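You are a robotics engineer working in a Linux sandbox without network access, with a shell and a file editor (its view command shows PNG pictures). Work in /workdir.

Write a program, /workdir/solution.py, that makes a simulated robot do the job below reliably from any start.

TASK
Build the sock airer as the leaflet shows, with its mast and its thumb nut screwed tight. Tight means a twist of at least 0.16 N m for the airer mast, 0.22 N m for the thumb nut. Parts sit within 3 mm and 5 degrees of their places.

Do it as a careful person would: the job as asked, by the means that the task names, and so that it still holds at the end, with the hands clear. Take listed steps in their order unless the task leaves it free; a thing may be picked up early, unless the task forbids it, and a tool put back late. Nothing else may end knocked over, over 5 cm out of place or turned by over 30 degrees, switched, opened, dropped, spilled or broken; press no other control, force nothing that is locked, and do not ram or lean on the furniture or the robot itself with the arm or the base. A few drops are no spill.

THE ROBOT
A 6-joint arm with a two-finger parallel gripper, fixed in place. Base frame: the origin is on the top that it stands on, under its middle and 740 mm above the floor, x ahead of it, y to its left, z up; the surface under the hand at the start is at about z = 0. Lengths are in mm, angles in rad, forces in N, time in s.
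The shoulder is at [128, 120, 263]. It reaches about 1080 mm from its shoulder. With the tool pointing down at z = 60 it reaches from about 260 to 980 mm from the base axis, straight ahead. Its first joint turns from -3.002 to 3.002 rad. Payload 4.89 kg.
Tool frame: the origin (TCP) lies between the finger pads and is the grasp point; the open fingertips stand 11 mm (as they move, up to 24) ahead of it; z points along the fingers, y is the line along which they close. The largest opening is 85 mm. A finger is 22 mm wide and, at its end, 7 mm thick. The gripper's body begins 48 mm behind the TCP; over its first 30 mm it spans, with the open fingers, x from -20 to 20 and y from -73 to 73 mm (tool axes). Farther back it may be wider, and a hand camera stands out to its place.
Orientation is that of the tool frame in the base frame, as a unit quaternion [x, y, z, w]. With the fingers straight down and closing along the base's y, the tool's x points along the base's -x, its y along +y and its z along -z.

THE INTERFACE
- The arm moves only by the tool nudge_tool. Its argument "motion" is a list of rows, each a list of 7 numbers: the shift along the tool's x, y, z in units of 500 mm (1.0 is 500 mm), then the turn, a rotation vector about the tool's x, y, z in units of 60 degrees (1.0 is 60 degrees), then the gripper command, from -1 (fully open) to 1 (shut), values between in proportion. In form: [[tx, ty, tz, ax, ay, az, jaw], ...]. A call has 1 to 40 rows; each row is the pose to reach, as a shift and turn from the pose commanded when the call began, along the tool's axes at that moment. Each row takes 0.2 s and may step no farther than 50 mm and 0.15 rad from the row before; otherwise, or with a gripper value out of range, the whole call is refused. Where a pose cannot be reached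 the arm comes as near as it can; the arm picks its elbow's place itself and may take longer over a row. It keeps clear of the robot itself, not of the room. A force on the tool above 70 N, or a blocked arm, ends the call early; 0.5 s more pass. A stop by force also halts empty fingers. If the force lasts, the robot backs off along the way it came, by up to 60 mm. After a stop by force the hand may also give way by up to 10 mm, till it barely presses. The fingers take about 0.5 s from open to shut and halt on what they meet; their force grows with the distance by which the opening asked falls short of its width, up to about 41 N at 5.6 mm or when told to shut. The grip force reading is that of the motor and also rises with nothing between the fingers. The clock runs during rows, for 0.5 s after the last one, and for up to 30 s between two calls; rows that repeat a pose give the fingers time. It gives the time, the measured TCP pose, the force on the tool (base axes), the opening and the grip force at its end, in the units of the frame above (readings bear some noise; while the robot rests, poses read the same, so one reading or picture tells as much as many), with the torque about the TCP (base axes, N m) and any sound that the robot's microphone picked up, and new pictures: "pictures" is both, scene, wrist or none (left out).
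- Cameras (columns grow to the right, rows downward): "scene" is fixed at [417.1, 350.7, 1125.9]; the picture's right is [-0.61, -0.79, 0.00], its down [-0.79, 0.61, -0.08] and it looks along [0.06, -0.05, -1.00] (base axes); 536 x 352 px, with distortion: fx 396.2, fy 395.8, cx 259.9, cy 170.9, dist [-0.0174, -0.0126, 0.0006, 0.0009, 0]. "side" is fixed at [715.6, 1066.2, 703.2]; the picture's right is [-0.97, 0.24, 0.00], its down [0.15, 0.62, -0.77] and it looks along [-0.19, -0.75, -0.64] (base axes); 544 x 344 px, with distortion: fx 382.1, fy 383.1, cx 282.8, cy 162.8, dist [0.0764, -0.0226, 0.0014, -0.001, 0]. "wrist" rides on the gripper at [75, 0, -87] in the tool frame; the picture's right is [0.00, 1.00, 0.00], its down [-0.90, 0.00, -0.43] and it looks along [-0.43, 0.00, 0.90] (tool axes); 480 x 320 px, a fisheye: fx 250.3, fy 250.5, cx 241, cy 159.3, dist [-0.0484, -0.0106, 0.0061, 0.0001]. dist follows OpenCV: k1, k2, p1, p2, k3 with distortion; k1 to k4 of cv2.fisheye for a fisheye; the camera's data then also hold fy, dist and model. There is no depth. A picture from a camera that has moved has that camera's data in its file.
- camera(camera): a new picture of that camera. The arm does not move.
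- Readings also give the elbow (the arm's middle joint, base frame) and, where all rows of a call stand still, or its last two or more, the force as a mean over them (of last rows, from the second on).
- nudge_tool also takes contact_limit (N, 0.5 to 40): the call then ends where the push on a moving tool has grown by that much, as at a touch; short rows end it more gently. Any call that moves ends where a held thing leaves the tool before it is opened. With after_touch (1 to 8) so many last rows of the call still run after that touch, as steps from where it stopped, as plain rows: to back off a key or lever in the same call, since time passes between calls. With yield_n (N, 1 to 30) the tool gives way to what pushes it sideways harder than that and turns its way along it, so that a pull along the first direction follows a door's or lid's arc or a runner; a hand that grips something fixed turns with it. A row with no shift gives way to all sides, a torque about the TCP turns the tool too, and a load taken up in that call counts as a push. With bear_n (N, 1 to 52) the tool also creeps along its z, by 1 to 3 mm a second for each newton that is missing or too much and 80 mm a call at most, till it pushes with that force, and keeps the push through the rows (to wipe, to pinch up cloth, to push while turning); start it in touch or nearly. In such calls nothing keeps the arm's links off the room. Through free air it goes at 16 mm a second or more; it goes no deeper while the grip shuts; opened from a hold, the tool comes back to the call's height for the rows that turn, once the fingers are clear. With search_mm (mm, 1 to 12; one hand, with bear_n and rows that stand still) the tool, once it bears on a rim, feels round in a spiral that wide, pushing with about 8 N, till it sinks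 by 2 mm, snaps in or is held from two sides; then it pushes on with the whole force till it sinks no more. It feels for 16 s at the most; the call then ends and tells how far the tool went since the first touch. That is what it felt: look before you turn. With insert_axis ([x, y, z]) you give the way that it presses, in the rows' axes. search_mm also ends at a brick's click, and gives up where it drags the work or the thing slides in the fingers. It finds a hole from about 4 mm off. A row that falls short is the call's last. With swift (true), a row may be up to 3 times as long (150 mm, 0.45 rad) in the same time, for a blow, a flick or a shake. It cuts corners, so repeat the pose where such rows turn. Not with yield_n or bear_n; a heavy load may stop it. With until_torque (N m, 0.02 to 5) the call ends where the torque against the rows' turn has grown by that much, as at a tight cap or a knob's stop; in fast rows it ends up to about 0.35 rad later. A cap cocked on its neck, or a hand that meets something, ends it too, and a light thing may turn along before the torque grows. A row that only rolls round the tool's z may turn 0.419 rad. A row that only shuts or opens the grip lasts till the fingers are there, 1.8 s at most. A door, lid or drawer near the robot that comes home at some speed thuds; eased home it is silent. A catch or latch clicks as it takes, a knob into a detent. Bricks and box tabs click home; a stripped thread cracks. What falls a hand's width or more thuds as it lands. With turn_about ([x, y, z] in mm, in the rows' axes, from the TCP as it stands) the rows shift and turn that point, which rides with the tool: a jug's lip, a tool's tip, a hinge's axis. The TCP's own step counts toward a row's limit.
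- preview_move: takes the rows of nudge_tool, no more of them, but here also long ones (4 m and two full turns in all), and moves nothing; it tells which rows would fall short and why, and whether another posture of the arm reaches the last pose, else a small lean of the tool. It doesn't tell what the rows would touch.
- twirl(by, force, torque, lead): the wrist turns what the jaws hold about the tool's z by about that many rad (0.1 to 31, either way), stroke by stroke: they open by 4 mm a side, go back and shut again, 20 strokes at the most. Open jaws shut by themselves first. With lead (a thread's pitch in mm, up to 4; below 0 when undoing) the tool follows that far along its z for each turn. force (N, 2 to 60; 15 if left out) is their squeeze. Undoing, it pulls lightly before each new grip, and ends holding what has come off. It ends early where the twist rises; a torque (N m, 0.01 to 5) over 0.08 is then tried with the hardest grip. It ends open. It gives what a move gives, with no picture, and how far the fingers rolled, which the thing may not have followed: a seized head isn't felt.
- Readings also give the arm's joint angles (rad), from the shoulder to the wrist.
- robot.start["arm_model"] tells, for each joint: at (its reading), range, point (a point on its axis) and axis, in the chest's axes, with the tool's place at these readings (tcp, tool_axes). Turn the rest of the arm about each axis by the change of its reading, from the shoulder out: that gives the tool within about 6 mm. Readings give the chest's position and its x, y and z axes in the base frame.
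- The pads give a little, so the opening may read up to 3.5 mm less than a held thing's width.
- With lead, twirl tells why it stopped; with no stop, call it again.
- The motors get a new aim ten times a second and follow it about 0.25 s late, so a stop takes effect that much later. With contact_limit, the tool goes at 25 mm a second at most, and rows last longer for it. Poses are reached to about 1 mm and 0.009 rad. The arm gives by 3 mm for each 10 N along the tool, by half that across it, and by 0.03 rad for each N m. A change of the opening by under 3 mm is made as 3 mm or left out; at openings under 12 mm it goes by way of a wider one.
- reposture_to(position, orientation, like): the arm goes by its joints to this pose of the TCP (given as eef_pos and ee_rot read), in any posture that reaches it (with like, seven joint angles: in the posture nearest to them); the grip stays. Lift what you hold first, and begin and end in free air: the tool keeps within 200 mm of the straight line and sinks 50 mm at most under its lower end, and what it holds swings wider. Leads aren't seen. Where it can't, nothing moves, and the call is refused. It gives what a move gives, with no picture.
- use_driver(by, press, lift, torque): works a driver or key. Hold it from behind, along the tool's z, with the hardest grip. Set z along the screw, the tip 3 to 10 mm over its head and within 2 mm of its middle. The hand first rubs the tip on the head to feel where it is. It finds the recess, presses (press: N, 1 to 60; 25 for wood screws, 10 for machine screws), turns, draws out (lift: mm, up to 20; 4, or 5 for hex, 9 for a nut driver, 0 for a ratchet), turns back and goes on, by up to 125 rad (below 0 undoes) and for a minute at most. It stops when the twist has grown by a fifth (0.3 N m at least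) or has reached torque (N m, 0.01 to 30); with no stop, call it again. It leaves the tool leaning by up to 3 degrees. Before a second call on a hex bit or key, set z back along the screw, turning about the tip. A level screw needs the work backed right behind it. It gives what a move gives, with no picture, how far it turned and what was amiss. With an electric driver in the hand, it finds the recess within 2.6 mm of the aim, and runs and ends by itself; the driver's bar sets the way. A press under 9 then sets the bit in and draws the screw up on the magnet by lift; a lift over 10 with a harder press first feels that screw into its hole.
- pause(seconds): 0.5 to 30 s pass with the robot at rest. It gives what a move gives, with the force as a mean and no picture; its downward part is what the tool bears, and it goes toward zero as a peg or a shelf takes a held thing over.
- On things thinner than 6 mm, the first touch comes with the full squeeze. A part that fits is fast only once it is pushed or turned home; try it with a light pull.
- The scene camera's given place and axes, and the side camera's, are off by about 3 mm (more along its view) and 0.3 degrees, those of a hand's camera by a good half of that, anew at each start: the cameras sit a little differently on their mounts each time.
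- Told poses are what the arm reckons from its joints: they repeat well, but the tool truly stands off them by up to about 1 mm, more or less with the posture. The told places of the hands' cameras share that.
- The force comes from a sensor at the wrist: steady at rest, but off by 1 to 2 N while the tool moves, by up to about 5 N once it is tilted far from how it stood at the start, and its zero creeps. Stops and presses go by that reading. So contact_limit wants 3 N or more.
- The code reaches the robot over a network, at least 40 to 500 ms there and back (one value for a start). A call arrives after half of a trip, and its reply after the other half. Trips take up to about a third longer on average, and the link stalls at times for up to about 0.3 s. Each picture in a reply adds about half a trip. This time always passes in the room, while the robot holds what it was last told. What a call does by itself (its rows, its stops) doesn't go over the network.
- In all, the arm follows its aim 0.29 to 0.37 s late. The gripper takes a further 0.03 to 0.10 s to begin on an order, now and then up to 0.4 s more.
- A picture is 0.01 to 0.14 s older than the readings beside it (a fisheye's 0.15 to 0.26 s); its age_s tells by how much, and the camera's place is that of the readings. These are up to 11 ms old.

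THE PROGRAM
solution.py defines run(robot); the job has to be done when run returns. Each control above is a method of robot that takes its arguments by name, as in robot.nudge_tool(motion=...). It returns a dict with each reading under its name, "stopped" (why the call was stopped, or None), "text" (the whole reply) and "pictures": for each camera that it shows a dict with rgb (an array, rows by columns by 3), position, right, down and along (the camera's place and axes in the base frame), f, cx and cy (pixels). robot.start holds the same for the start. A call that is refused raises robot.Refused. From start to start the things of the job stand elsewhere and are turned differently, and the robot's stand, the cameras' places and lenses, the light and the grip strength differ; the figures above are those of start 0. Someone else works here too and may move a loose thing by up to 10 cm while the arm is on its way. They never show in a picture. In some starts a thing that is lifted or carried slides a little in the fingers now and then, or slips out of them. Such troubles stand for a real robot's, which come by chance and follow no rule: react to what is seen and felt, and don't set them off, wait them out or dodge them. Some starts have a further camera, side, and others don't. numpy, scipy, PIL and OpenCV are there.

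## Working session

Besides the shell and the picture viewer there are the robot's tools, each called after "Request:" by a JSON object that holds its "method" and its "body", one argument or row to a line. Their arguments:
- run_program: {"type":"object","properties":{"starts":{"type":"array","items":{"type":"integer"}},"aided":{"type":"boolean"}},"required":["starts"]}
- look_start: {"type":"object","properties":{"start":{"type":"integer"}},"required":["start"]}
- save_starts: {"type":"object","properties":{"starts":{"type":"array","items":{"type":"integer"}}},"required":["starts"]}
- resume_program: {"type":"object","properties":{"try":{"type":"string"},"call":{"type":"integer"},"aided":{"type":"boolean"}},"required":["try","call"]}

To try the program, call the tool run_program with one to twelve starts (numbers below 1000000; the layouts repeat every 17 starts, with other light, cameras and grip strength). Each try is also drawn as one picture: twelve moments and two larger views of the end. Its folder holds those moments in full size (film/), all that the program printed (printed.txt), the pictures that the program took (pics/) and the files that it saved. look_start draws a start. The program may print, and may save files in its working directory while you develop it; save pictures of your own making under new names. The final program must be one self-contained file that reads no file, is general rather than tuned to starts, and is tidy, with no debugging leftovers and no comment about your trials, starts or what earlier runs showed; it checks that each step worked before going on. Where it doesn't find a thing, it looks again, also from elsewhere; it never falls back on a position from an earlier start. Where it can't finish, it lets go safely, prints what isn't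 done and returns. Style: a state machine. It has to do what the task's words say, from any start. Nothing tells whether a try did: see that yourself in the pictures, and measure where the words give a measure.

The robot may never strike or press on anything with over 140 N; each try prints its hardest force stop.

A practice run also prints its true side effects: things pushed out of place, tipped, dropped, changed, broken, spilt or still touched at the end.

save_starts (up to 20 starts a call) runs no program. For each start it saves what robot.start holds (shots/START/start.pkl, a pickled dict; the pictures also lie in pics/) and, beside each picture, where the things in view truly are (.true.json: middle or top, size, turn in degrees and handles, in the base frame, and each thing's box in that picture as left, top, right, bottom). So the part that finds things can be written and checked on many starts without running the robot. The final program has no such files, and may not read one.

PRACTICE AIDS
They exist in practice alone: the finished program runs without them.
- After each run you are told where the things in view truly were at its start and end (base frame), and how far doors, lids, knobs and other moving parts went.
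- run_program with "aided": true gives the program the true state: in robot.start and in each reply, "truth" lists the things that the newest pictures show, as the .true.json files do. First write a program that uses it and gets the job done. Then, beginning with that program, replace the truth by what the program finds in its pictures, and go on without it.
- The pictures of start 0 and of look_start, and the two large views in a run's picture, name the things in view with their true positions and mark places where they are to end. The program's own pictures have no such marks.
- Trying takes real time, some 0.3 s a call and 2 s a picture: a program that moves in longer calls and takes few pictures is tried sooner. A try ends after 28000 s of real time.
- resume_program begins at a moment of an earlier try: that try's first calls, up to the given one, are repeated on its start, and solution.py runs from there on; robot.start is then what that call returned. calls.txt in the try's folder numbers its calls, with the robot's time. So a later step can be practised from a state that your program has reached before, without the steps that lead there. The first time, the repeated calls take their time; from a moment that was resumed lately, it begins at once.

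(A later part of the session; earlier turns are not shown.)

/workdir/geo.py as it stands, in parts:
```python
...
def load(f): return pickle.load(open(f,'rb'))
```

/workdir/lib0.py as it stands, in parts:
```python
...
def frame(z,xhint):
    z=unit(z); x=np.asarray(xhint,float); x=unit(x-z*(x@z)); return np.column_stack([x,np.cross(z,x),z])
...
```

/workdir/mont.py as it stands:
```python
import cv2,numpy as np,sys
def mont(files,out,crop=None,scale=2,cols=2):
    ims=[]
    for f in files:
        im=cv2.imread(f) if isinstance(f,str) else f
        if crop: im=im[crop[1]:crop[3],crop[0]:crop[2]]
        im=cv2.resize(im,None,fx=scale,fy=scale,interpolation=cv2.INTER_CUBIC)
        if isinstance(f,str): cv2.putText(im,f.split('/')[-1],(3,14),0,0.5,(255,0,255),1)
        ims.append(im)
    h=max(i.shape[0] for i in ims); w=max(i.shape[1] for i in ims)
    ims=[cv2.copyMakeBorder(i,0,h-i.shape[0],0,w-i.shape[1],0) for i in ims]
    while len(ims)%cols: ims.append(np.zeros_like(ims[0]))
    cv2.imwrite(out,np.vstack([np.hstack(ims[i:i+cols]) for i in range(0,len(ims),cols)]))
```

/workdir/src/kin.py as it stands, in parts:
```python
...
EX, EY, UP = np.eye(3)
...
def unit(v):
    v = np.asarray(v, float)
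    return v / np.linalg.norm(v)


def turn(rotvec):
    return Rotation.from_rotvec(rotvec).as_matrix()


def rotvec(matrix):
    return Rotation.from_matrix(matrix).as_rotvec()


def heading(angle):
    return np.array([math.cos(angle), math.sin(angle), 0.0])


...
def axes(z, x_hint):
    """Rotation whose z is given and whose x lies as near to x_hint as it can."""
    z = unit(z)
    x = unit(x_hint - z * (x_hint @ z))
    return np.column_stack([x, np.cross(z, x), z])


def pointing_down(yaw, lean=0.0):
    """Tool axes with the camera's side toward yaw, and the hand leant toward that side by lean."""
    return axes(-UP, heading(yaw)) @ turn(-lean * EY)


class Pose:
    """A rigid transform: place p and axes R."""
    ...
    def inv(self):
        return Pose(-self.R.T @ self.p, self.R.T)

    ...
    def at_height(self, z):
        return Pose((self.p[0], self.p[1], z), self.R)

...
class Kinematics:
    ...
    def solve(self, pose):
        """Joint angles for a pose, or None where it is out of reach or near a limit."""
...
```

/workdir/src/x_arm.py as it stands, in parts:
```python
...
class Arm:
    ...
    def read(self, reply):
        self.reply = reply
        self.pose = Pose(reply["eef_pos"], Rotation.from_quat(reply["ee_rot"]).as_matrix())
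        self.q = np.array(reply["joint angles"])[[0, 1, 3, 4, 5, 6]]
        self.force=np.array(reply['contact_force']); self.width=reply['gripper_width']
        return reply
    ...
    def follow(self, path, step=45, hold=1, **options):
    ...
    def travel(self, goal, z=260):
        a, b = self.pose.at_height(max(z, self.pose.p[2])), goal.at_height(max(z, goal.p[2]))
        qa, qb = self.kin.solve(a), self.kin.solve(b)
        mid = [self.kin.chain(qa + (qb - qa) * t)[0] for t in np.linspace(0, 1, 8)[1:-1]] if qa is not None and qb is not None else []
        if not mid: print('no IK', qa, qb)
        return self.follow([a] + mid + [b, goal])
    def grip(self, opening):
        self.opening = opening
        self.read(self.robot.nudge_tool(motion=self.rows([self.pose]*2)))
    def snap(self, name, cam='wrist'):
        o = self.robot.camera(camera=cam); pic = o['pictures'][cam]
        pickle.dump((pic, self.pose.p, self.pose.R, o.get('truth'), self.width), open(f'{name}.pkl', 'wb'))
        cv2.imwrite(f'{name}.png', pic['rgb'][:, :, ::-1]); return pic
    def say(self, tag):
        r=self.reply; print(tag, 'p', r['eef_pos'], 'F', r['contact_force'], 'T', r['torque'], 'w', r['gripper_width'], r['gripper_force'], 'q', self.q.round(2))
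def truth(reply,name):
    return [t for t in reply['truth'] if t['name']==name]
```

View /workdir/v/a.png

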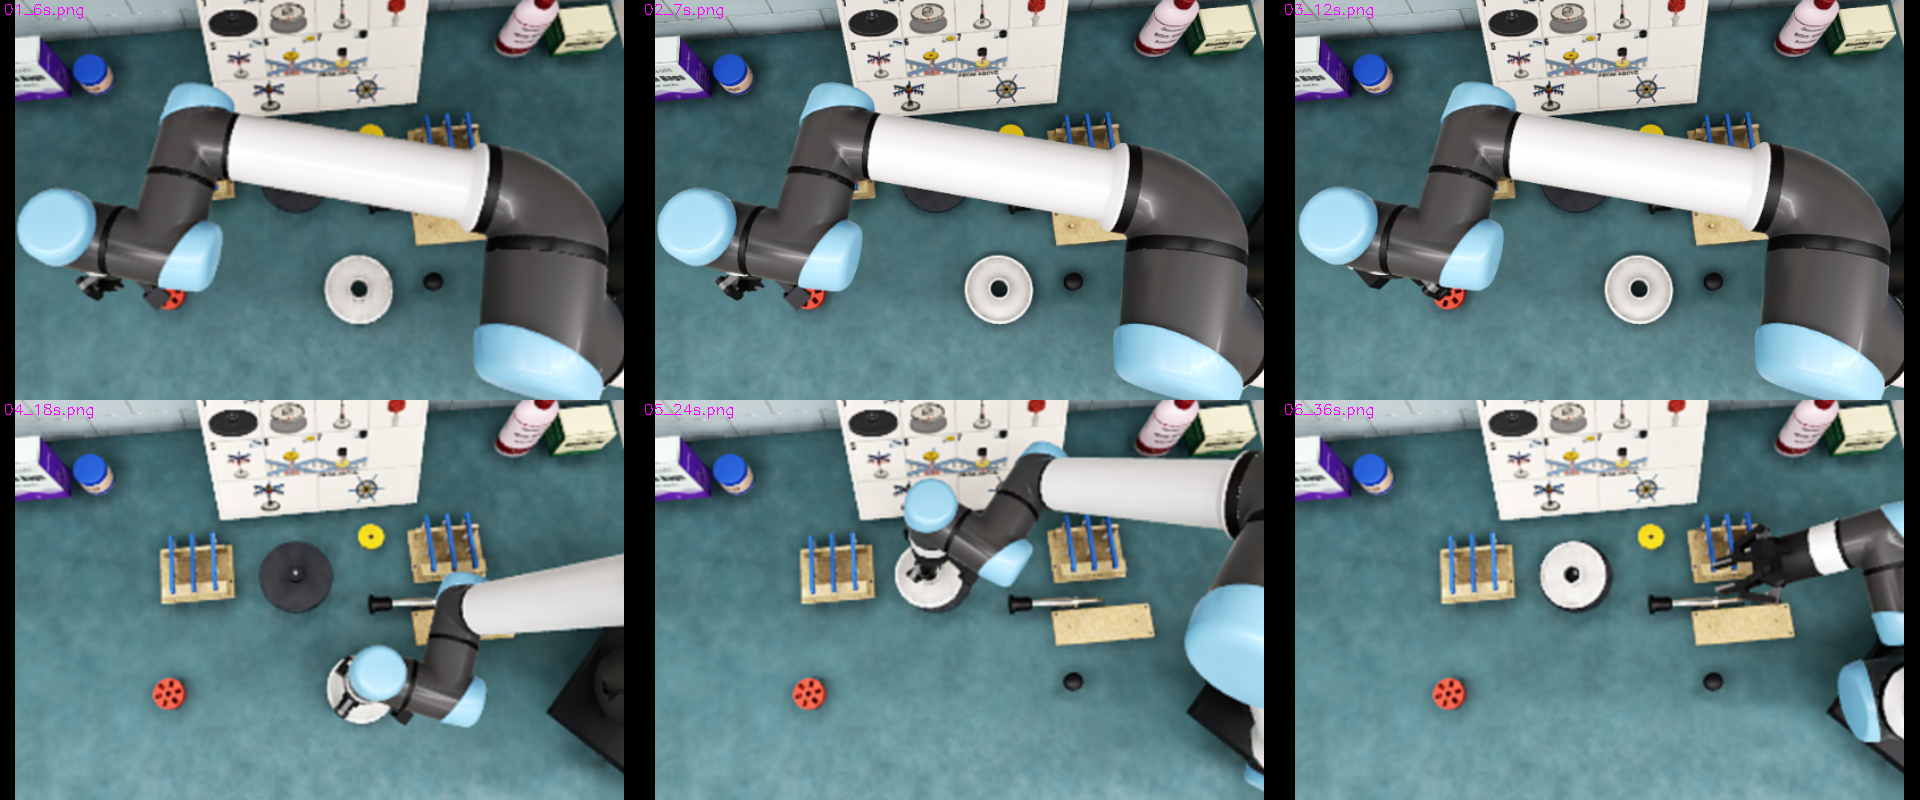

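```bash
cd /workdir; cat > ex6.py <<'EOF'
S0=None
def run(robot):
    st=robot.start; print(st.keys())
    st['arm_model']=MODEL
    a=Arm(robot); a.opening=62; a.say('start'); a.snap('s0')
    for w in (50,44,40,36,30,0):
        a.grip(w); a.say(f'w{w}'); a.snap(f's{w}'); print(truth(a.robot.camera(camera='wrist'),'drip dish'))
EOF
python3 -c "
import pickle; print('MODEL=',pickle.load(open('shots/2/start.pkl','rb'))['arm_model'])" > src/x_model.py
cat src/kin.py src/x_arm.py src/x_model.py ex6.py > solution.py
```

```text
(no output)
```

Request:
{"method": "resume_program", "body": {
  "try": "007_start2",
  "call": 8,
  "aided": true
}}

```text
start 2: the program ran to its end; ended at 35 s after 19 calls; force stops 0; side effects: sa dish is still touched; picture: runs/008_start2/film.png
truly, at the start (base frame, mm): airer foot middle [681.0, 213.0, 25.0], turned 77.0 degrees; drip dish middle [439.0, 309.0, 11.0], turned -110.0 degrees; slotted crown middle [713.0, 552.0, 12.0], turned -4.0 degrees; airer arm middle [879.0, 361.0, 34.0], turned -45.0 degrees; airer arm middle [849.0, 332.0, 34.0], turned -45.0 degrees; airer arm middle [820.0, 302.0, 34.0], turned -45.0 degrees; airer arm middle [511.0, -6.0, 34.0], turned -45.0 degrees; airer arm middle [482.0, -36.0, 34.0], turned -45.0 degrees; airer arm middle [452.0, -66.0, 34.0], turned -45.0 degrees; locking disc middle [618.0, 44.0, 4.0], turned -134.0 degrees; airer mast middle [457.0, 98.0, 15.0], turned -136.0 degrees; thumb nut middle [337.0, 205.0, 13.0], turned -46.0 degrees; wool rinse flask cap middle [512.0, -330.0, 177.0], turned -133.0 degrees; wool rinse flask middle [512.0, -330.0, 93.0], turned -133.0 degrees; washing line carton middle [419.0, -424.0, 40.0], turned -133.0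 degrees; sock airer leaflet middle [807.0, 3.0, 133.0], turned -134.0 degrees
truly, at the end (base frame, mm): airer foot middle [681.0, 213.0, 25.0], turned 77.0 degrees; drip dish middle [439.0, 325.0, 11.0], turned -109.0 degrees; slotted crown middle [713.0, 552.0, 12.0], turned -4.0 degrees; airer arm middle [879.0, 361.0, 34.0], turned -45.0 degrees; airer arm middle [849.0, 332.0, 34.0], turned -45.0 degrees; airer arm middle [820.0, 302.0, 34.0], turned -45.0 degrees; airer arm middle [511.0, -6.0, 34.0], turned -45.0 degrees; airer arm middle [482.0, -36.0, 34.0], turned -45.0 degrees; airer arm middle [452.0, -66.0, 34.0], turned -45.0 degrees; locking disc middle [618.0, 44.0, 4.0], turned -134.0 degrees; airer mast middle [457.0, 98.0, 15.0], turned -136.0 degrees; thumb nut middle [337.0, 205.0, 13.0], turned -46.0 degrees
dict_keys(['stopped', 'text', 'time', 'eef_pos', 'ee_rot', 'contact_force', 'torque', 'gripper_width', 'gripper_force', 'joint angles', 'elbow', "joints allow a turn about the tool's z of", 'chest position', 'chest axes', 'truth', 'pictures', 'arm_model'])
start p [439.0, 308.4, 27.6] F [-0.6, 1.4, 4.2] T [0.06, -0.05, 0.03] w 65.6 2.0 q [0.4  0.53 2.2  2.73 1.57 0.4 ]
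w50 p [438.9, 307.9, 27.9] F [0.0, -1.0, 2.4] T [0.08, -0.02, 0.0] w 54.0 0.2 q [0.4  0.53 2.21 2.74 1.57 0.4 ]
[{'name': 'drip dish', 'centre': [439.0, 316.0, 11.0], 'size': [132.0, 132.0, 22.0], 'yaw': -109.0, 'tilt': 0, 'foot_top_z': [0.0, 22.0]}]
w44 p [438.7, 307.9, 27.1] F [-0.2, -0.1, 0.1] T [0.02, -0.03, 0.01] w 44.0 0.0 q [0.4  0.53 2.21 2.74 1.57 0.4 ]
[{'name': 'drip dish', 'centre': [440.0, 328.0, 11.0], 'size': [132.0, 132.0, 22.0], 'yaw': -110.0, 'tilt': 0, 'foot_top_z': [0.0, 22.0]}]
w40 p [438.7, 307.9, 27.1] F [-0.3, -0.1, 0.0] T [0.02, -0.03, 0.02] w 40.0 0.0 q [0.4  0.53 2.21 2.74 1.57 0.4 ]
[{'name': 'drip dish', 'centre': [440.0, 328.0, 11.0], 'size': [132.0, 132.0, 22.0], 'yaw': -110.0, 'tilt': 0, 'foot_top_z': [0.0, 22.0]}]
w36 p [438.7, 307.9, 27.1] F [-0.2, -0.4, 0.0] T [0.06, -0.01, 0.02] w 35.9 0.0 q [0.4  0.53 2.21 2.74 1.57 0.4 ]
[{'name': 'drip dish', 'centre': [440.0, 328.0, 11.0], 'size': [132.0, 132.0, 22.0], 'yaw': -110.0, 'tilt': 0, 'foot_top_z': [0.0, 22.0]}]
w30 p [438.6, 307.9, 27.3] F [-0.3, 0.3, 0.5] T [-0.04, -0.03, 0.02] w 30.0 0.0 q [0.4  0.53 2.21 2.74 1.57 0.4 ]
[{'name': 'drip dish', 'centre': [440.0, 328.0, 11.0], 'size': [132.0, 132.0, 22.0], 'yaw': -110.0, 'tilt': 0, 'foot_top_z': [0.0, 22.0]}]
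w0 p [438.8, 307.8, 28.2] F [-0.3, -0.1, 2.8] T [-0.07, -0.04, -0.01] w 7.6 24.7 q [0.4  0.53 2.21 2.74 1.57 0.4 ]
[{'name': 'drip dish', 'centre': [439.0, 325.0, 11.0], 'size': [132.0, 132.0, 22.0], 'yaw': -109.0, 'tilt': 0, 'foot_top_z': [0.0, 22.0]}]
```

```bash
cd /workdir; python3 -c "
from mont import *; from geo import *
d='runs/008_start2/'
print([t for t in load(d+'s0.pkl')[3] if 'dish' in t['name']])
mont([d+n+'.png' for n in ['s0','s50','s44']],'v/a.png',(90,50,400,320),2,3)
"
```

```text
[{'name': 'drip dish', 'centre': [439.0, 325.0, 11.0], 'size': [132.0, 132.0, 22.0], 'yaw': -109.0, 'tilt': 0, 'foot_top_z': [0.0, 22.0]}]
```

View /workdir/v/a.png

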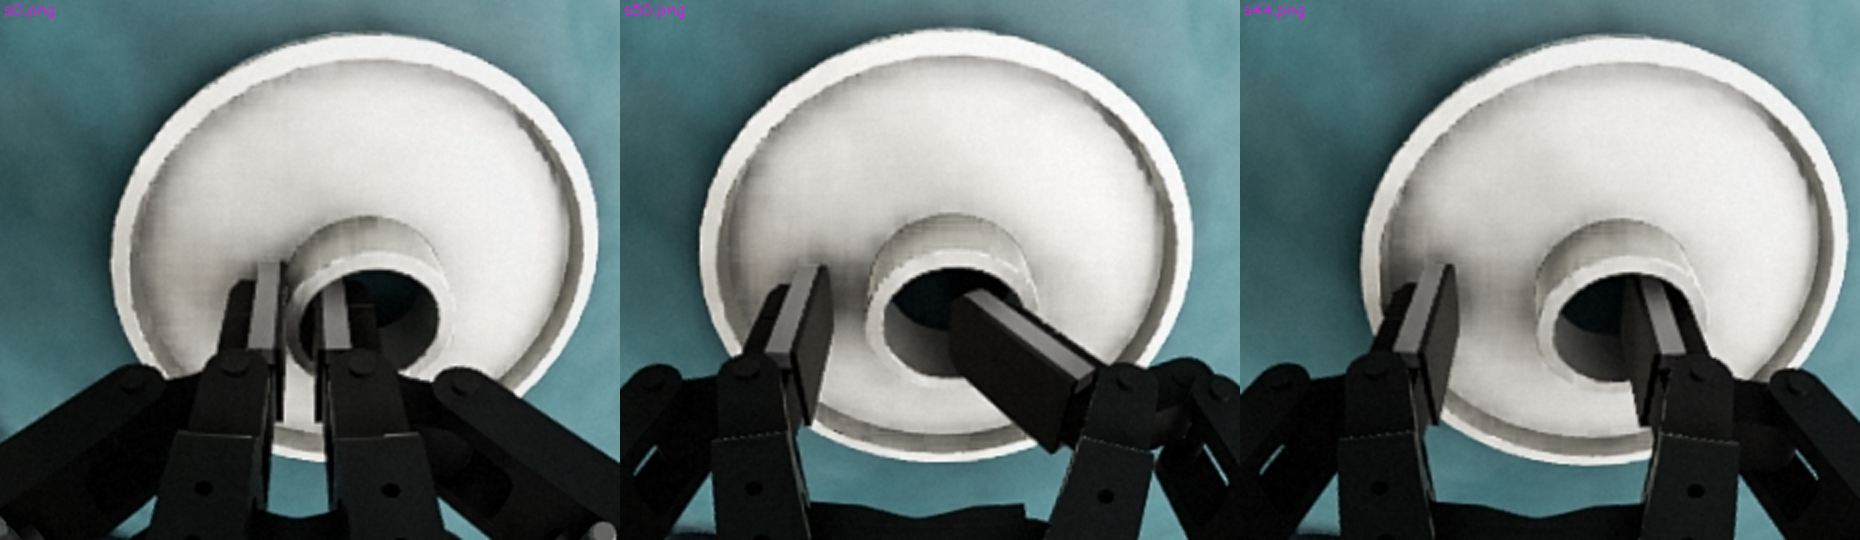

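```bash
cd /workdir; cat > ex6.py <<'EOF'
def run(robot):
    st=robot.start
    st['arm_model']=MODEL
    if 'eef_pos' not in st: st.update(robot.pause(seconds=0.5))
    a=Arm(robot); a.say('start')
    R=pointing_down(math.pi)
    a.opening=62; g=Pose([439,309,27.5],R); a.travel(g.at_height(150),150); a.say('above'); print(truth(a.robot.camera(camera='wrist'),'drip dish'))
    for z in (100,60,45,35,27.5):
        a.follow([g.at_height(z)]); a.say('z'); print(truth(a.robot.camera(camera='wrist'),'drip dish')[0]['centre'])
    a.snap('s0'); a.grip(0); a.say('grip')
EOF
cat src/kin.py src/x_arm.py src/x_model.py ex6.py > solution.py
```

```text
(no output)
```

Request:
{"method": "resume_program", "body": {
  "try": "007_start2",
  "call": 6,
  "aided": true
}}

```text
start 2: the program ran to its end; ended at 28 s after 14 calls; force stops 0; side effects: sa dish is still touched; picture: runs/009_start2/film.png
truly, at the start (base frame, mm): airer foot middle [681.0, 213.0, 25.0], turned 77.0 degrees; drip dish middle [439.0, 309.0, 11.0], turned -110.0 degrees; slotted crown middle [713.0, 552.0, 12.0], turned -4.0 degrees; airer arm middle [879.0, 361.0, 34.0], turned -45.0 degrees; airer arm middle [849.0, 332.0, 34.0], turned -45.0 degrees; airer arm middle [820.0, 302.0, 34.0], turned -45.0 degrees; airer arm middle [511.0, -6.0, 34.0], turned -45.0 degrees; airer arm middle [482.0, -36.0, 34.0], turned -45.0 degrees; airer arm middle [452.0, -66.0, 34.0], turned -45.0 degrees; locking disc middle [618.0, 44.0, 4.0], turned -134.0 degrees; airer mast middle [457.0, 98.0, 15.0], turned -136.0 degrees; thumb nut middle [337.0, 205.0, 13.0], turned -46.0 degrees; wool rinse flask cap middle [512.0, -330.0, 177.0], turned -133.0 degrees; wool rinse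 flask middle [512.0, -330.0, 93.0], turned -133.0 degrees; washing line carton middle [419.0, -424.0, 40.0], turned -133.0 degrees; sock airer leaflet middle [807.0, 3.0, 133.0], turned -134.0 degrees
truly, at the end (base frame, mm): airer foot middle [681.0, 213.0, 25.0], turned 77.0 degrees; drip dish middle [420.0, 374.0, 11.0], turned -111.0 degrees; slotted crown middle [713.0, 552.0, 12.0], turned -4.0 degrees; airer arm middle [879.0, 361.0, 34.0], turned -45.0 degrees; airer arm middle [849.0, 332.0, 34.0], turned -45.0 degrees; airer arm middle [820.0, 302.0, 34.0], turned -45.0 degrees; airer arm middle [511.0, -6.0, 34.0], turned -45.0 degrees; airer arm middle [482.0, -36.0, 34.0], turned -45.0 degrees; airer arm middle [452.0, -66.0, 34.0], turned -45.0 degrees; locking disc middle [618.0, 44.0, 4.0], turned -134.0 degrees; airer mast middle [457.0, 98.0, 15.0], turned -136.0 degrees; thumb nut middle [337.0, 205.0, 13.0], turned -46.0 degrees
start p [720.1, 519.8, 259.6] F [-0.3, 0.1, 0.1] T [0.0, -0.04, 0.02] w 85.3 0.0 q [ 0.51  0.92  0.7   1.62  1.57 -0.97]
above p [438.2, 308.8, 151.5] F [0.0, -0.1, 0.0] T [0.02, 0.01, 0.01] w 62.1 0.0 q [0.41 0.23 2.14 2.37 1.58 0.41]
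[{'name': 'drip dish', 'centre': [439.0, 309.0, 11.0], 'size': [132.0, 132.0, 22.0], 'yaw': -110.0, 'tilt': 0, 'foot_top_z': [0.0, 22.0]}]
z p [439.7, 308.4, 99.5] F [-0.2, 0.1, 0.7] T [-0.02, -0.03, 0.03] w 62.1 0.1 q [0.4  0.35 2.18 2.54 1.57 0.41]
[439.0, 309.0, 11.0]
z p [438.7, 309.6, 59.9] F [-0.5, 0.2, 0.2] T [-0.03, -0.07, 0.03] w 62.1 0.0 q [0.4  0.44 2.2  2.64 1.57 0.4 ]
[418.0, 404.0, 11.0]
z p [439.1, 309.0, 45.0] F [-0.2, 0.3, -0.2] T [-0.05, -0.03, 0.01] w 62.1 0.0 q [0.41 0.48 2.2  2.69 1.57 0.41]
[418.0, 404.0, 11.0]
z p [439.3, 308.9, 35.2] F [-0.5, 0.0, 0.1] T [0.01, -0.07, 0.02] w 62.1 0.0 q [0.41 0.51 2.2  2.72 1.57 0.41]
[418.0, 404.0, 11.0]
z p [439.2, 309.4, 30.0] F [-0.1, 0.7, 7.4] T [0.27, -0.05, 0.03] w 63.2 1.9 q [0.4  0.52 2.21 2.74 1.56 0.4 ]
[418.0, 404.0, 11.0]
grip p [440.2, 308.7, 36.0] F [-1.5, -2.7, 23.8] T [-0.03, 0.15, 0.06] w 0.0 18.8 q [0.4  0.51 2.2  2.7  1.57 0.4 ]
```

```bash
cd /workdir
cat > src/vision.py <<'EOF'


# ---------------------------------------------------------------- pictures

FINGER_REACH = ([0, 18, 26, 34, 41, 50, 58, 70, 85], [24, 24, 23.7, 23, 22.3, 21, 19.4, 16.3, 10.7])


def finger_reach(opening):
    """How far the fingertips stand ahead of the TCP."""
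    return float(np.interp(opening, *FINGER_REACH))


def finger_blocks(opening):
    """The fingers as convex blocks, each a list of corners in the tool frame."""
    tip, half = finger_reach(opening), opening / 2
    knuckle = (half + 25.5, tip - 51)
    outlines = [
        (11, [(half, tip), (half + 7.5, tip), (half + 7.5, tip - 38), (half, tip - 38)]),
        (13.5, [(half + 7, tip - 15), (half + 14, tip - 19), (half + 32, tip - 50), (half + 26, tip - 58),
                (half + 2, tip - 45)]),
        (13.5, [(knuckle[0] + 6, knuckle[1]), (knuckle[0] - 6, knuckle[1]), (56, -88), (68, -88), (63, -58)]),
        (19.5, [(half + 13, tip - 39), (half + 1, tip - 39), (6, -78), (22, -78), knuckle]),
    ]
    return [np.array([(x, side * y, z) for y, z in outline for x in (-depth, depth)])
            for side in (-1, 1) for depth, outline in outlines]


class View:
    """A picture with the camera that took it."""

    def __init__(self, picture, tool=None, opening=None, mount=Pose()):
        self.lens, self.tool, self.opening = picture, tool, opening
        self.told = Pose(picture["position"], np.column_stack([picture[k] for k in ("right", "down", "along")]))
        self.camera = self.told @ mount
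        self.rgb = np.asarray(picture["rgb"], np.float32)
        self.colours = {}
        self.usable = self._usable()

    def _usable(self):
        """Mask of the pixels that show the room rather than the lens's rim or the hand."""
        mask = np.zeros(self.rgb.shape[:2], np.uint8)
        mask[3:-3, 3:-3] = 1
        if self.tool is not None:
            rows, cols = np.indices(mask.shape)
            mask[np.hypot(cols - self.lens["cx"], rows - self.lens["cy"]) > 0.97 * self.lens["f"]] = 0
            palm = np.array([(x, y, -62.0) for x in (-38, 38) for y in (-44, 0, 44)] + [(60, 0, -100)])
            hand = np.zeros_like(mask)
            for block in finger_blocks(self.opening) + [palm]:
                cv2.fillConvexPoly(hand, cv2.convexHull(self.project(self.tool(block)).round().astype(np.int32)), 1)
            mask[cv2.dilate(hand, np.ones((9, 9), np.uint8)) > 0] = 0
        return mask.astype(np.float32)

    def project(self, points, camera=None):
        camera, lens, k = camera or self.camera, self.lens, self.lens["dist"]
        x, y, z = np.moveaxis((points - camera.p) @ camera.R, -1, 0)
        if lens["model"] == "fisheye":
            r = np.hypot(x, y) + 1e-9
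            t = np.arctan2(r, z)
            t2 = np.minimum(t * t, 2.0)
            scale = t * (1 + t2 * (k[0] + t2 * (k[1] + t2 * (k[2] + t2 * k[3])))) / r
            u, v = x * scale, y * scale
        else:
            x, y = x / np.maximum(z, 1), y / np.maximum(z, 1)
            r2 = np.minimum(x * x + y * y, 1.5)
            scale = 1 + r2 * (k[0] + r2 * (k[1] + r2 * k[4]))
            u = x * scale + 2 * k[2] * x * y + k[3] * (r2 + 2 * x * x)
            v = y * scale + k[2] * (r2 + 2 * y * y) + 2 * k[3] * x * y
        return np.stack([lens["cx"] + lens["f"] * u, lens["cy"] + lens["fy"] * v], -1)

    @staticmethod
    def sample(image, uv):
        """The image's values at pixel positions of any shape; zero outside it."""
        grid = np.clip(uv, -9, 9999).reshape(len(uv), -1, 2).astype(np.float32)
        values = cv2.remap(image, grid, None, cv2.INTER_LINEAR)
        return values.reshape(uv.shape[:-1] + image.shape[2:])

    def colour(self, name):
        """How well each pixel matches a named colour, from 0 to 1."""
        if not self.colours:
            self.colours = colour_maps(self.rgb)
        return self.colours[name]


def ramp(value, low, high):
    return np.clip((value - low) / (high - low), 0, 1).astype(np.float32)


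def colour_maps(rgb):
    r, g, b = np.moveaxis(cv2.GaussianBlur(rgb, (0, 0), 0.7) + 6, -1, 0)
    teal, warm, blueness = (g - r) / (g + r), (g - b) / (g + b), (b - g) / (b + g)
    blue = ramp(blueness, 0.10, 0.18) * ramp((b - r) / (b + r), 0.2, 0.3)
    table = ramp(teal, 0.045, 0.105) * (1 - blue)
    level = np.median(g[table > 0.9]) if (table > 0.9).any() else 110.0
    neutral = (1 - table) * (1 - blue) * ramp(teal, -0.2, -0.12)
    return {
        "table": table,
        "thing": 1 - table,
        "blue": blue,
        "red": ramp(-teal, 0.14, 0.26),
        "yellow": ramp(warm, 0.27, 0.40) * ramp(teal, -0.2, -0.13),
        "wood": ramp(warm, 0.06, 0.11) * ramp(-teal, 0.0, 0.03) * ramp(g / level, 0.3, 0.5),
        "white": neutral * ramp(g / level, 0.9, 1.15) * ramp(-warm, -0.12, -0.07),
        "grey": neutral * ramp(-g / level, -1.3, -1.05) * ramp(-warm, -0.14, -0.08),
        "black": ramp(-g / level, -0.75, -0.5) * np.maximum(neutral, ramp(-g, -34, -22)),
    }


# ---------------------------------------------------------------- shapes and their fit to pictures

class Shape:
    """A part's edges in its own frame. Each is a point, a tangent and the normals of its two faces."""

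    def __init__(self):
        self.rows, self.colours, self.bodies = [], [], []

    def _add(self, point, tangent, first, second, colour, kind):
        self.rows.append([*point, *tangent, *first, *second, kind])
        self.colours.append(colour)

    def prism(self, corners, low, high, colour, crease=False, hole=False, pitch=2.0):
        """An upright prism over an anticlockwise outline; of a hole, only the upper rim is kept."""
        corners = np.array([(x, y, 0.0) for x, y in corners])
        sides = np.roll(corners, -1, 0) - corners
        normals = np.array([np.cross(unit(side), UP) for side in sides])
        for i, (corner, side, normal) in enumerate(zip(corners, sides, normals)):
            count = max(1, int(np.linalg.norm(side) / pitch))
            margin = 0.5 if count == 1 else 1.5 / np.linalg.norm(side)
            for t in np.linspace(margin, 1 - margin, count):
                point = corner + t * side
                if hole:
                    self._add(point + high * UP, unit(side), UP, -normal, colour, HOLE)
                    continue
                self._add(point + high * UP, unit(side), UP, normal, colour, CREASE if crease else OUTLINE)
                self._add(point + low * UP, unit(side), -UP, normal, colour, OUTLINE)
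            if not hole:
                for z in np.arange(low + 1.5, high - 1, pitch):
                    self._add(corner + z * UP, UP, normals[i - 1], normal, colour, OUTLINE)
        return self

    def cylinder(self, diameter, low, high, colour, **options):
        count = int(np.clip(diameter * 1.5, 24, 110))
        radius = diameter / 2 * (1 + 2.5 / count ** 2)
        if not options.get("hole"):
            self.bodies.append((diameter / 2, low, high))
        return self.prism([radius * heading(2 * math.pi * i / count)[:2] for i in range(count)],
                          low, high, colour, **options)

    def seen_from(self, eye, inner):
        """Points, tangents, outward directions and colours of the edges that show from the eye."""
        rows = np.array(self.rows)
        point, tangent, first, second, kind = rows[:, :3], rows[:, 3:6], rows[:, 6:9], rows[:, 9:12], rows[:, 12]
        sight = eye - point
        sight /= np.linalg.norm(sight, axis=1)[:, None]
        front, other = (sight * first).sum(1) > 0, (sight * second).sum(1) > 0
        outline = (front != other) & (kind != HOLE)
        if len(self.bodies) > 1:
            index = np.flatnonzero(outline)
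            steps = np.r_[-np.arange(1, 60, 1.5), np.arange(1, 60, 1.5)]
            line = point[index, None] + steps[:, None] * sight[index, None]
            radius, z = np.hypot(line[..., 0], line[..., 1]), line[..., 2]
            for body, low, high in self.bodies:
                outline[index[((radius < body - 0.3) & (z > low + 0.2) & (z < high - 0.2)).any(1)]] = False
        keep = outline | (inner & front & ((kind == HOLE) | (other & (kind == CREASE))))
        outward = np.where(outline[:, None], first + second, second)
        return point[keep], tangent[keep], outward[keep], np.array(self.colours)[keep]


OUTLINE, CREASE, HOLE = range(3)


def match_edges(view, shape, pose, reach, fine):
    """Pairs the shape's edges with the picture's: by colour from afar, by contrast when fine.

    Gives the model points, the pixels found for them, the normals there, and the share that was found.
    """
    point, tangent, outward, colour = shape.seen_from(pose.inv()(view.camera.p), fine)
    uv = view.project(pose(point))
    along = view.project(pose(point + 0.3 * tangent)) - uv
    along /= np.linalg.norm(along, axis=1)[:, None] + 1e-9
    normal = np.column_stack([along[:, 1], -along[:, 0]])
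    normal *= np.sign(((view.project(pose(point + 0.3 * outward)) - uv) * normal).sum(1) + 1e-12)[:, None]
    shown = view.sample(view.usable, uv) > 0.99
    point, uv, along, normal, colour = (a[shown] for a in (point, uv, along, normal, colour))
    if not len(point):
        return point, uv, normal, 0.0
    offsets = np.arange(-reach - 3, reach + 3.01, 0.5)
    line = uv[:, None] + offsets[:, None] * normal[:, None]
    match = np.zeros(line.shape[:2], np.float32)
    for name in set(colour):
        match[colour == name] = view.sample(view.colour(name), line[colour == name])
    inside, outside = match[:, :-8], match[:, 8:]
    if fine:
        profile = sum(view.sample(view.rgb, line + shift * along[:, None]) for shift in (-0.8, 0, 0.8)) / 3
        strength = np.linalg.norm(profile[:, 5:-3] - profile[:, 3:-5], axis=2) / 40
        score = strength * (0.15 + inside)
    else:
        strength = score = (inside - outside + match[:, 2:-6] - match[:, 6:-2]) / 3
    offsets = offsets[4:-4]
    score = score * (view.sample(view.usable, line[:, 4:-4]) > 0.5) * np.exp(-0.35 * (offsets / reach) ** 2)
    peaks = (strength[:, 1:-1] >= strength[:, :-2]) & (strength[:, 1:-1] >= strength[:, 2:])
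    best = 1 + np.argmax(score[:, 1:-1] * peaks, 1)
    index = np.arange(len(best))
    before, peak, after = (strength[index, best + i] for i in (-1, 0, 1))
    offset = offsets[best] + np.clip(0.25 * (after - before) / (2 * peak - before - after + 1e-6), -0.5, 0.5)
    good = peaks[index, best - 1] & (score[index, best] > 0.17)
    return point[good], (uv + offset[:, None] * normal)[good], normal[good], len(point)


@dataclass
class Fit:
    pose: Pose
    share: float
    count: int

    def good(self, share=0.5, count=18):
        return self.share >= share and self.count >= count


COARSE = [(16, False), (9, False), (4, False)]
FINE = [(2.5, True), (1.5, True), (1.5, True)]


def fit_shape(views, shape, pose, slack, stages=COARSE + FINE, about=None):
    """Moves a shape's pose till its edges lie on those in the pictures.

    slack is how far it may be off, in mm along and rad round the axes of the frame `about`
    (the base's axes at the shape's origin if left out); a zero holds that freedom fixed.
    """
    about = about or Pose(pose.p)
    slack = np.array(slack, float)
    free, local = slack > 0, about.inv() @ pose

    def moved(x):
        step = np.zeros(6)
        step[free] = x * slack[free]
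        return about @ Pose(step[:3], turn(step[3:])) @ local

    def misses(x):
        at = moved(x)
        return np.concatenate([((view.project(at(point)) - uv) * normal).sum(1)
                               for view, (point, uv, normal, _) in zip(views, pairs)])

    x = np.zeros(free.sum())
    for reach, fine in stages:
        pairs = [match_edges(view, shape, moved(x), reach, fine) for view in views]
        if sum(len(pair[0]) for pair in pairs) < 8:
            return Fit(moved(x), 0.0, 0)
        scale = 0.3 * reach
        for _ in range(5):
            miss = misses(x)
            slope = np.column_stack([(misses(x + 1e-3 * e) - miss) / 1e-3 for e in np.eye(len(x))])
            weight = 1 / (1 + (miss / scale) ** 2) / (0.5 * reach) ** 2
            x = x - np.linalg.solve(slope.T @ (weight[:, None] * slope) + np.eye(len(x)), slope.T @ (weight * miss) + x)
    count = int((np.abs(misses(x)) < 0.9).sum())
    return Fit(moved(x), count / sum(pair[3] for pair in pairs), count)


def box_outline(x0, x1, width, angle=0.0):
    return [(turn(angle * UP) @ (x, y, 0))[:2] for x, y in ((x0, -width / 2), (x1, -width / 2), (x1, width / 2), (x0, width / 2))]


def crown_shape():
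    shape = Shape().cylinder(58, 0, 24, "red", crease=True).cylinder(10.8, 0, 24, "red", hole=True)
    for i in range(6):
        shape.prism(box_outline(12.5, 25.5, 9, i * math.pi / 3), 0, 24, "red", hole=True)
    return shape
EOF
cat > dev.py <<'EOF'
import pickle,sys,glob,json,os
import numpy as np, cv2
from mont import mont
def loadsrc(*names):
    g={}
    exec(compile(''.join(open(f'/workdir/src/{n}.py').read() for n in names),'src','exec'),g); return g
def overlay(S,view,shape,pose,scale=4,margin=25,fine=True,box=None):
    pt,t,o,c=shape.seen_from(pose.inv()(view.camera.p),fine); uv=view.project(pose(pt))
    H,W=view.rgb.shape[:2]
    x0,y0=np.clip(uv.min(0)-margin,0,[W-20,H-20]).astype(int); x1,y1=np.clip(uv.max(0)+margin,[x0+20,y0+20],[W,H]).astype(int)
    if box: x0,y0,x1,y1=box
    im=(view.rgb*(0.6+0.4*view.usable[...,None]))[y0:y1,x0:x1,::-1].astype(np.uint8)
    im=cv2.resize(im,None,fx=scale,fy=scale,interpolation=cv2.INTER_CUBIC)
    f=lambda p:tuple(int(round(v)) for v in (p-[x0,y0]+0.5)*scale-0.5)
    for p in uv: cv2.circle(im,f(p),1,(255,0,255),-1)
    P,U,N,n=S['match_edges'](view,shape,pose,1.5,fine)
    for p in U: cv2.circle(im,f(p),1,(0,255,0),-1)
    return im
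EOF
cat > t1.py <<'EOF'
from dev import *
S=loadsrc('kin','vision'); globals().update(S)
d='runs/006_start2/'
sh=crown_shape(); V=[]; fits=[]
for i in range(10):
    pic,p,R,T,w=pickle.load(open(d+f'cal{i}.pkl','rb')); v=View(pic,Pose(p,R),w); V.append(v)
    f=fit_shape([v],sh,Pose([715,549,0],turn(math.radians(-4)*UP)),[30,30,0,0,0,0.2]); fits.append(f)
    f2=fit_shape([v],sh,f.pose,[30,30,10,0.2,0.2,0.2],FINE)
    print(i,f.pose.p.round(2),np.degrees(rotvec(f.pose.R)).round(2),round(f.share,2),f.count,'|',f2.pose([0,0,24]).round(2),np.degrees(rotvec(f2.pose.R)).round(2), (v.told.p-v.tool([75,0,-87])).round(2))
pairs=[match_edges(v,sh,f.pose,1.5,True) for v,f in zip(V,fits)]
def res(x,mode):
    M=Pose(x[:3],turn(x[3:6])); P=Pose([713+x[6],552+x[7],x[8]],turn((math.radians(-4)+x[9])*UP)); out=[]
    for v,(pt,uv,n,_) in zip(V,pairs):
        cam=v.told if mode==0 else Pose(v.tool([75,0,-87]),v.told.R)
        cam=cam@M
        q=v.project(P(pt),cam); q=(q-[v.lens['cx'],v.lens['cy']])*(1+(x[10] if len(x)>10 else 0))+[v.lens['cx'],v.lens['cy']]
        out.append(((q-uv)*n).sum(1))
    return np.concatenate(out+[x[:3]/2,x[3:6]/0.004,[x[8]/0.5]])
for mode in (0,1):
  for n in (10,11):
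    r=least_squares(res,np.zeros(n),args=(mode,),loss='soft_l1',f_scale=0.5,x_scale=[1,1,1,.004,.004,.004,1,1,1,.01,.01][:n]); print(mode,r.x.round(4),r.cost,np.std(r.fun))
    M=Pose(r.x[:3],turn(r.x[3:6]))
    if n==10:
      for v,f in zip(V,fits):
        v.camera=(v.told if mode==0 else Pose(v.tool([75,0,-87]),v.told.R))@M
        print(fit_shape([v],sh,f.pose,[30,30,0,0,0,0.2],FINE).pose.p[:2].round(2),end=' ')
      print()
      for v in V: v.camera=v.told
mont([overlay(S,V[i],sh,fits[i].pose) for i in (0,1)]+[(V[0].rgb*(0.4+0.6*V[0].usable[...,None]))[...,::-1].astype(np.uint8)],'v/a.png',None,1,3)
EOF
python3 t1.py
```

```text
0 [711.69 552.89   0.  ] [ 0.    0.   -4.63] 0.96 263 | [711.69 552.85  23.68] [ 0.66 -0.81 -4.49] [ 0.45  1.12 -0.3 ]
1 [711.71 552.59   0.  ] [ 0.    0.   -4.47] 0.98 267 | [711.64 552.56  23.89] [ 0.29 -1.43 -4.44] [ 0.48  0.32 -0.55]
2 [712.06 554.09   0.  ] [ 0.    0.   -4.51] 0.95 258 | [712.05 554.1   23.81] [-0.32 -0.49 -4.43] [ 0.55  0.75 -0.26]
3 [712.26 554.24   0.  ] [ 0.    0.   -4.42] 0.97 264 | [712.21 554.38  24.54] [-0.73 -0.02 -4.52] [0.91 0.78 0.  ]
4 [712.88 551.56   0.  ] [ 0.    0.   -4.62] 0.95 258 | [712.95 551.61  23.25] [ 1.38 -0.18 -4.45] [ 0.64  0.83 -0.33]
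5 [712.89 551.5    0.  ] [ 0.    0.   -4.48] 0.97 265 | [712.87 551.43  23.73] [ 1.63 -0.11 -4.42] [ 0.99  0.8  -0.37]
6 [714.51 551.82   0.  ] [ 0.    0.   -4.58] 0.93 255 | [714.46 551.91  23.4 ] [ 0.58  0.34 -4.58] [ 0.96  0.83 -0.33]
7 [714.44 551.75   0.  ] [ 0.    0.   -4.38] 0.96 262 | [714.47 551.71  23.6 ] [ 1.75  1.01 -4.38] [ 0.96  0.93 -0.43]
8 [714.01 554.66   0.  ] [ 0.    0.   -4.45] 0.94 256 | [713.97 554.65  23.47] [-1.06  0.05 -4.33] [ 1.01  0.8  -0.37]
9 [713.8  554.46   0.  ] [ 0.    0.   -4.37] 0.96 263 | [713.84 554.52  23.68] [-1.57  1.28 -4.42] [ 1.03  0.63 -0.27]
0 [ 3.0750e-01  1.7429e+00  2.8020e-01  1.1000e-03  3.0000e-04 -2.0000e-04
  3.4840e-01  1.0439e+00  4.5900e-02 -8.2000e-03] 190.19221434638246 0.3888303058709714
[713.32 553.25] [713.24 552.95] [713.19 552.85] [713.34 553.08] [713.39 553.15] [713.34 553.01] [713.4  553.09] [713.36 552.9 ] [713.49 553.07] [713.34 552.94] 
0 [ 3.0780e-01  1.7721e+00  1.6990e-01  1.3000e-03  3.0000e-04 -2.0000e-04
  3.4840e-01  1.0438e+00  3.9800e-02 -8.2000e-03  7.0000e-04] 190.1787292126292 0.3892864295582902
1 [ 7.1820e-01  1.2648e+00  4.8050e-01 -4.0000e-04 -2.1000e-03 -5.0000e-04
 -4.4510e-01  2.4250e-01  3.2400e-02 -8.8000e-03] 207.62843018505004 0.413939108151826
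[712.75 552.17] [712.77 552.54] [712.61 552.24] [712.32 552.33] [712.66 552.24] [712.42 552.14] [712.44 552.1 ] [712.47 552.  ] [712.6  552.36] [712.26 552.39] 
1 [ 7.1800e-01  1.2575e+00  5.0820e-01 -5.0000e-04 -2.1000e-03 -5.0000e-04
 -4.4510e-01  2.4250e-01  3.3600e-02 -8.8000e-03 -2.0000e-04] 207.62763175514647 0.413827830470116
```

View /workdir/v/a.png

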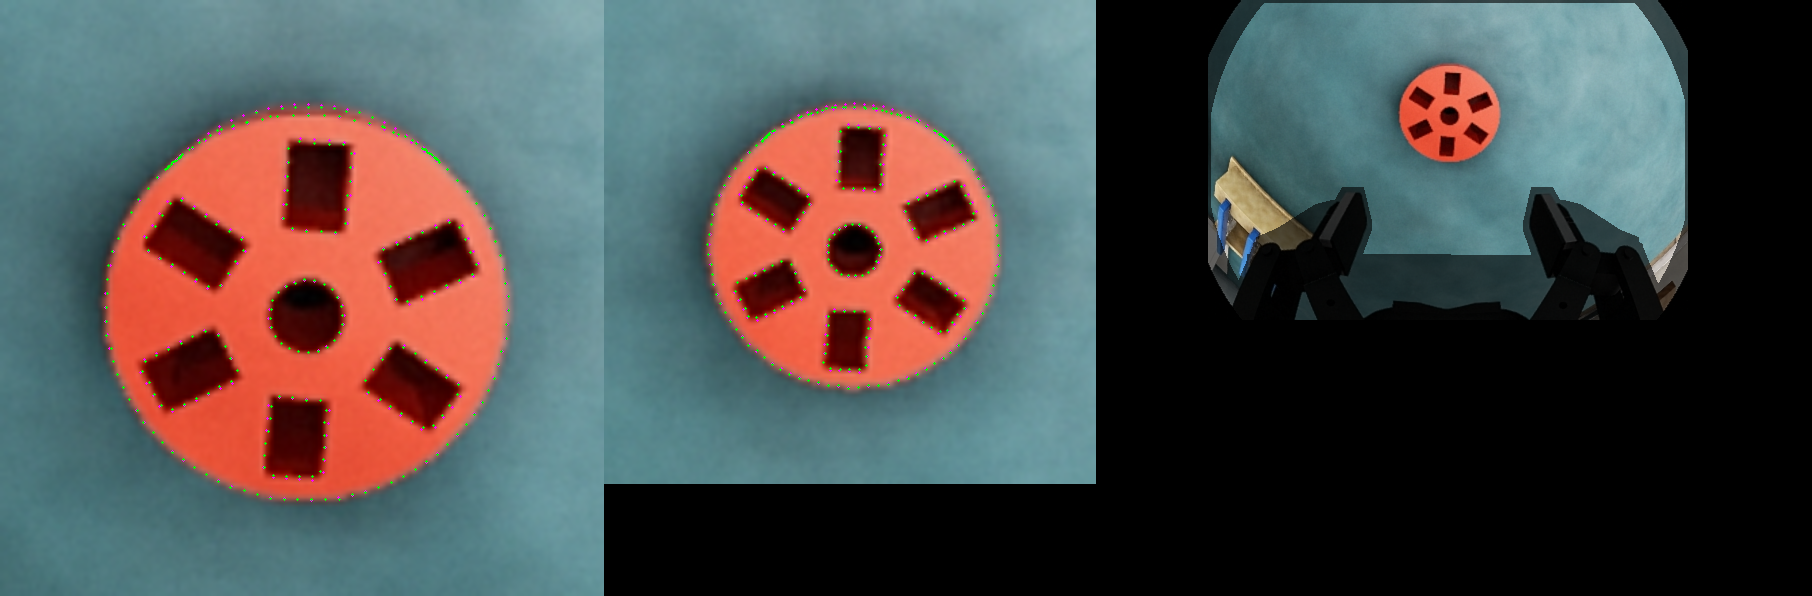

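```bash
cd /workdir; python3 - <<'EOF'
import re
s=open('src/vision.py').read()
s=s.replace("""            palm = np.array([(x, y, -62.0) for x in (-38, 38) for y in (-44, 0, 44)] + [(60, 0, -100)])
            hand = np.zeros_like(mask)
            for block in finger_blocks(self.opening) + [palm]:
""","""            hand = (rows > self.project(self.tool((38, 0, -62)))[1]).astype(np.uint8)
            for block in finger_blocks(self.opening):
""")
open('src/vision.py','w').write(s)
EOF
cat > t2.py <<'EOF'
from dev import *
S=loadsrc('kin','vision'); globals().update(S)
M=Pose([0.3075,1.743,0.28],turn([0.0011,0.0003,-0.0002]))
def V(n,d='runs/003_start2/'):
    o=pickle.load(open(d+n+'.pkl','rb')); return View(o[0],Pose(o[1],o[2]),o[4] if len(o)>4 else 85,M)
def tune(name,views,make,x0,pose,slack,prior=1.0):
    x=np.array(x0,float); f=fit_shape(views,make(x),pose,slack)
    for it in range(3):
        sh=make(x); f=fit_shape(views,sh,f.pose,slack,FINE)
        def cost(y):
            sh=make(y); g=fit_shape(views,sh,f.pose,slack,FINE[1:]); c=0;n=0
            for v in views:
                P,U,N,k=match_edges(v,sh,g.pose,1.5,True); m=((v.project(g.pose(P))-U)*N).sum(1); c+=np.log1p((m/0.5)**2).sum()+(k-len(m))*2; n+=k
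            return c/n
        for i in range(len(x)):
            ds=np.array([-1,-0.5,0,0.5,1])*prior/(1+it); cs=[cost(x+d*np.eye(len(x))[i]) for d in ds]; x[i]+=ds[np.argmin(cs)]
    sh=make(x); f=fit_shape(views,sh,f.pose,slack,FINE); print(name,x.round(2),f.pose.p.round(2),f.pose.R[:,2].round(3),round(f.share,2),f.count)
    return [overlay(S,v,sh,f.pose,2.5,12) for v in views]
ims=[]
ims+=tune('foot',[V('foot_top'),V('foot_a')],lambda x:Shape().cylinder(x[0],0,x[1],'thing',crease=True),[150,11],Pose([681.5,214,0]),[10,10,0,0,0,0])
ims+=tune('dish',[V('dish_top'),V('dish_a')],lambda x:Shape().cylinder(x[0],0,x[1],'thing').cylinder(x[2],0,x[3],'white',hole=True).cylinder(x[4],0,x[1],'white',hole=True),[132,11,33,22,123],Pose([439.5,310,0]),[10,10,0,0,0,0])
ims+=tune('nut',[V('nut_top'),V('nut_a')],lambda x:Shape().cylinder(x[0],0,x[1],'black'),[34,22],Pose([337.5,206,0]),[10,10,0,0,0,0])
ims+=tune('disc',[V('disc_a')],lambda x:Shape().cylinder(x[0],0,8,'yellow',crease=True).cylinder(x[1],0,8,'yellow',hole=True),[54,11],Pose([618.5,45,0]),[10,10,0,0,0,0])
mont(ims,'v/a.png',None,1,4)
ax=unit(heading(math.radians(-136))-0.053*UP); mast=Pose(np.array([457.5,99,15.])-97*ax,axes(ax,UP))
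mk=lambda x:Shape().cylinder(40,0,x[0],'black').cylinder(x[1],x[0],x[2],'black').cylinder(x[3],x[2],x[4],'thing').cylinder(x[5],x[4],x[6],'thing').cylinder(x[7],x[6],x[8],'thing').cylinder(8,x[8],x[9],'thing')
ims=tune('mast',[V('mast_top'),V('mast_a'),V('mast_b')],mk,[6,28,38,18,131,26,137,10,180,193],mast,[10,10,5,.1,.1,.1],2)
mk=lambda x:Shape().prism(box_outline(0,x[0],x[1]),-x[2],-x[3],'blue',crease=True)
a=math.radians(-45)
ims+=tune('arm',[V('armB_top'),V('armB_c')],mk,[118,8,14,0],Pose(np.array([482.5,-35,54])-59*heading(a),turn(a*UP)),[10,10,0,0,0,0.1])
mont(ims,'v/b.png',None,1,3)
EOF
time python3 t2.py
```

```text
foot [151.   11.5] [682.09 213.76   0.  ] [0. 0. 1.] 0.76 327
dish [132.58  12.17  33.5   21.25 122.33] [439.48 309.6    0.  ] [0. 0. 1.] 0.99 509
nut [34.17 20.58] [336.55 205.27   0.  ] [0. 0. 1.] 0.9 110
disc [54.   11.25] [617.41  45.2    0.  ] [0. 0. 1.] 0.91 121
mast [  6.    27.    39.83  17.5  132.33  25.67 135.     8.5  179.   192.  ] [526.77 165.42  20.38] [-0.724 -0.688 -0.058] 0.8 548
arm [118.5    8.    14.08   0.5 ] [439.42   8.23  54.  ] [0. 0. 1.] 0.84 223
real	0m15.333s
user	0m15.443s
sys	0m0.084s
```

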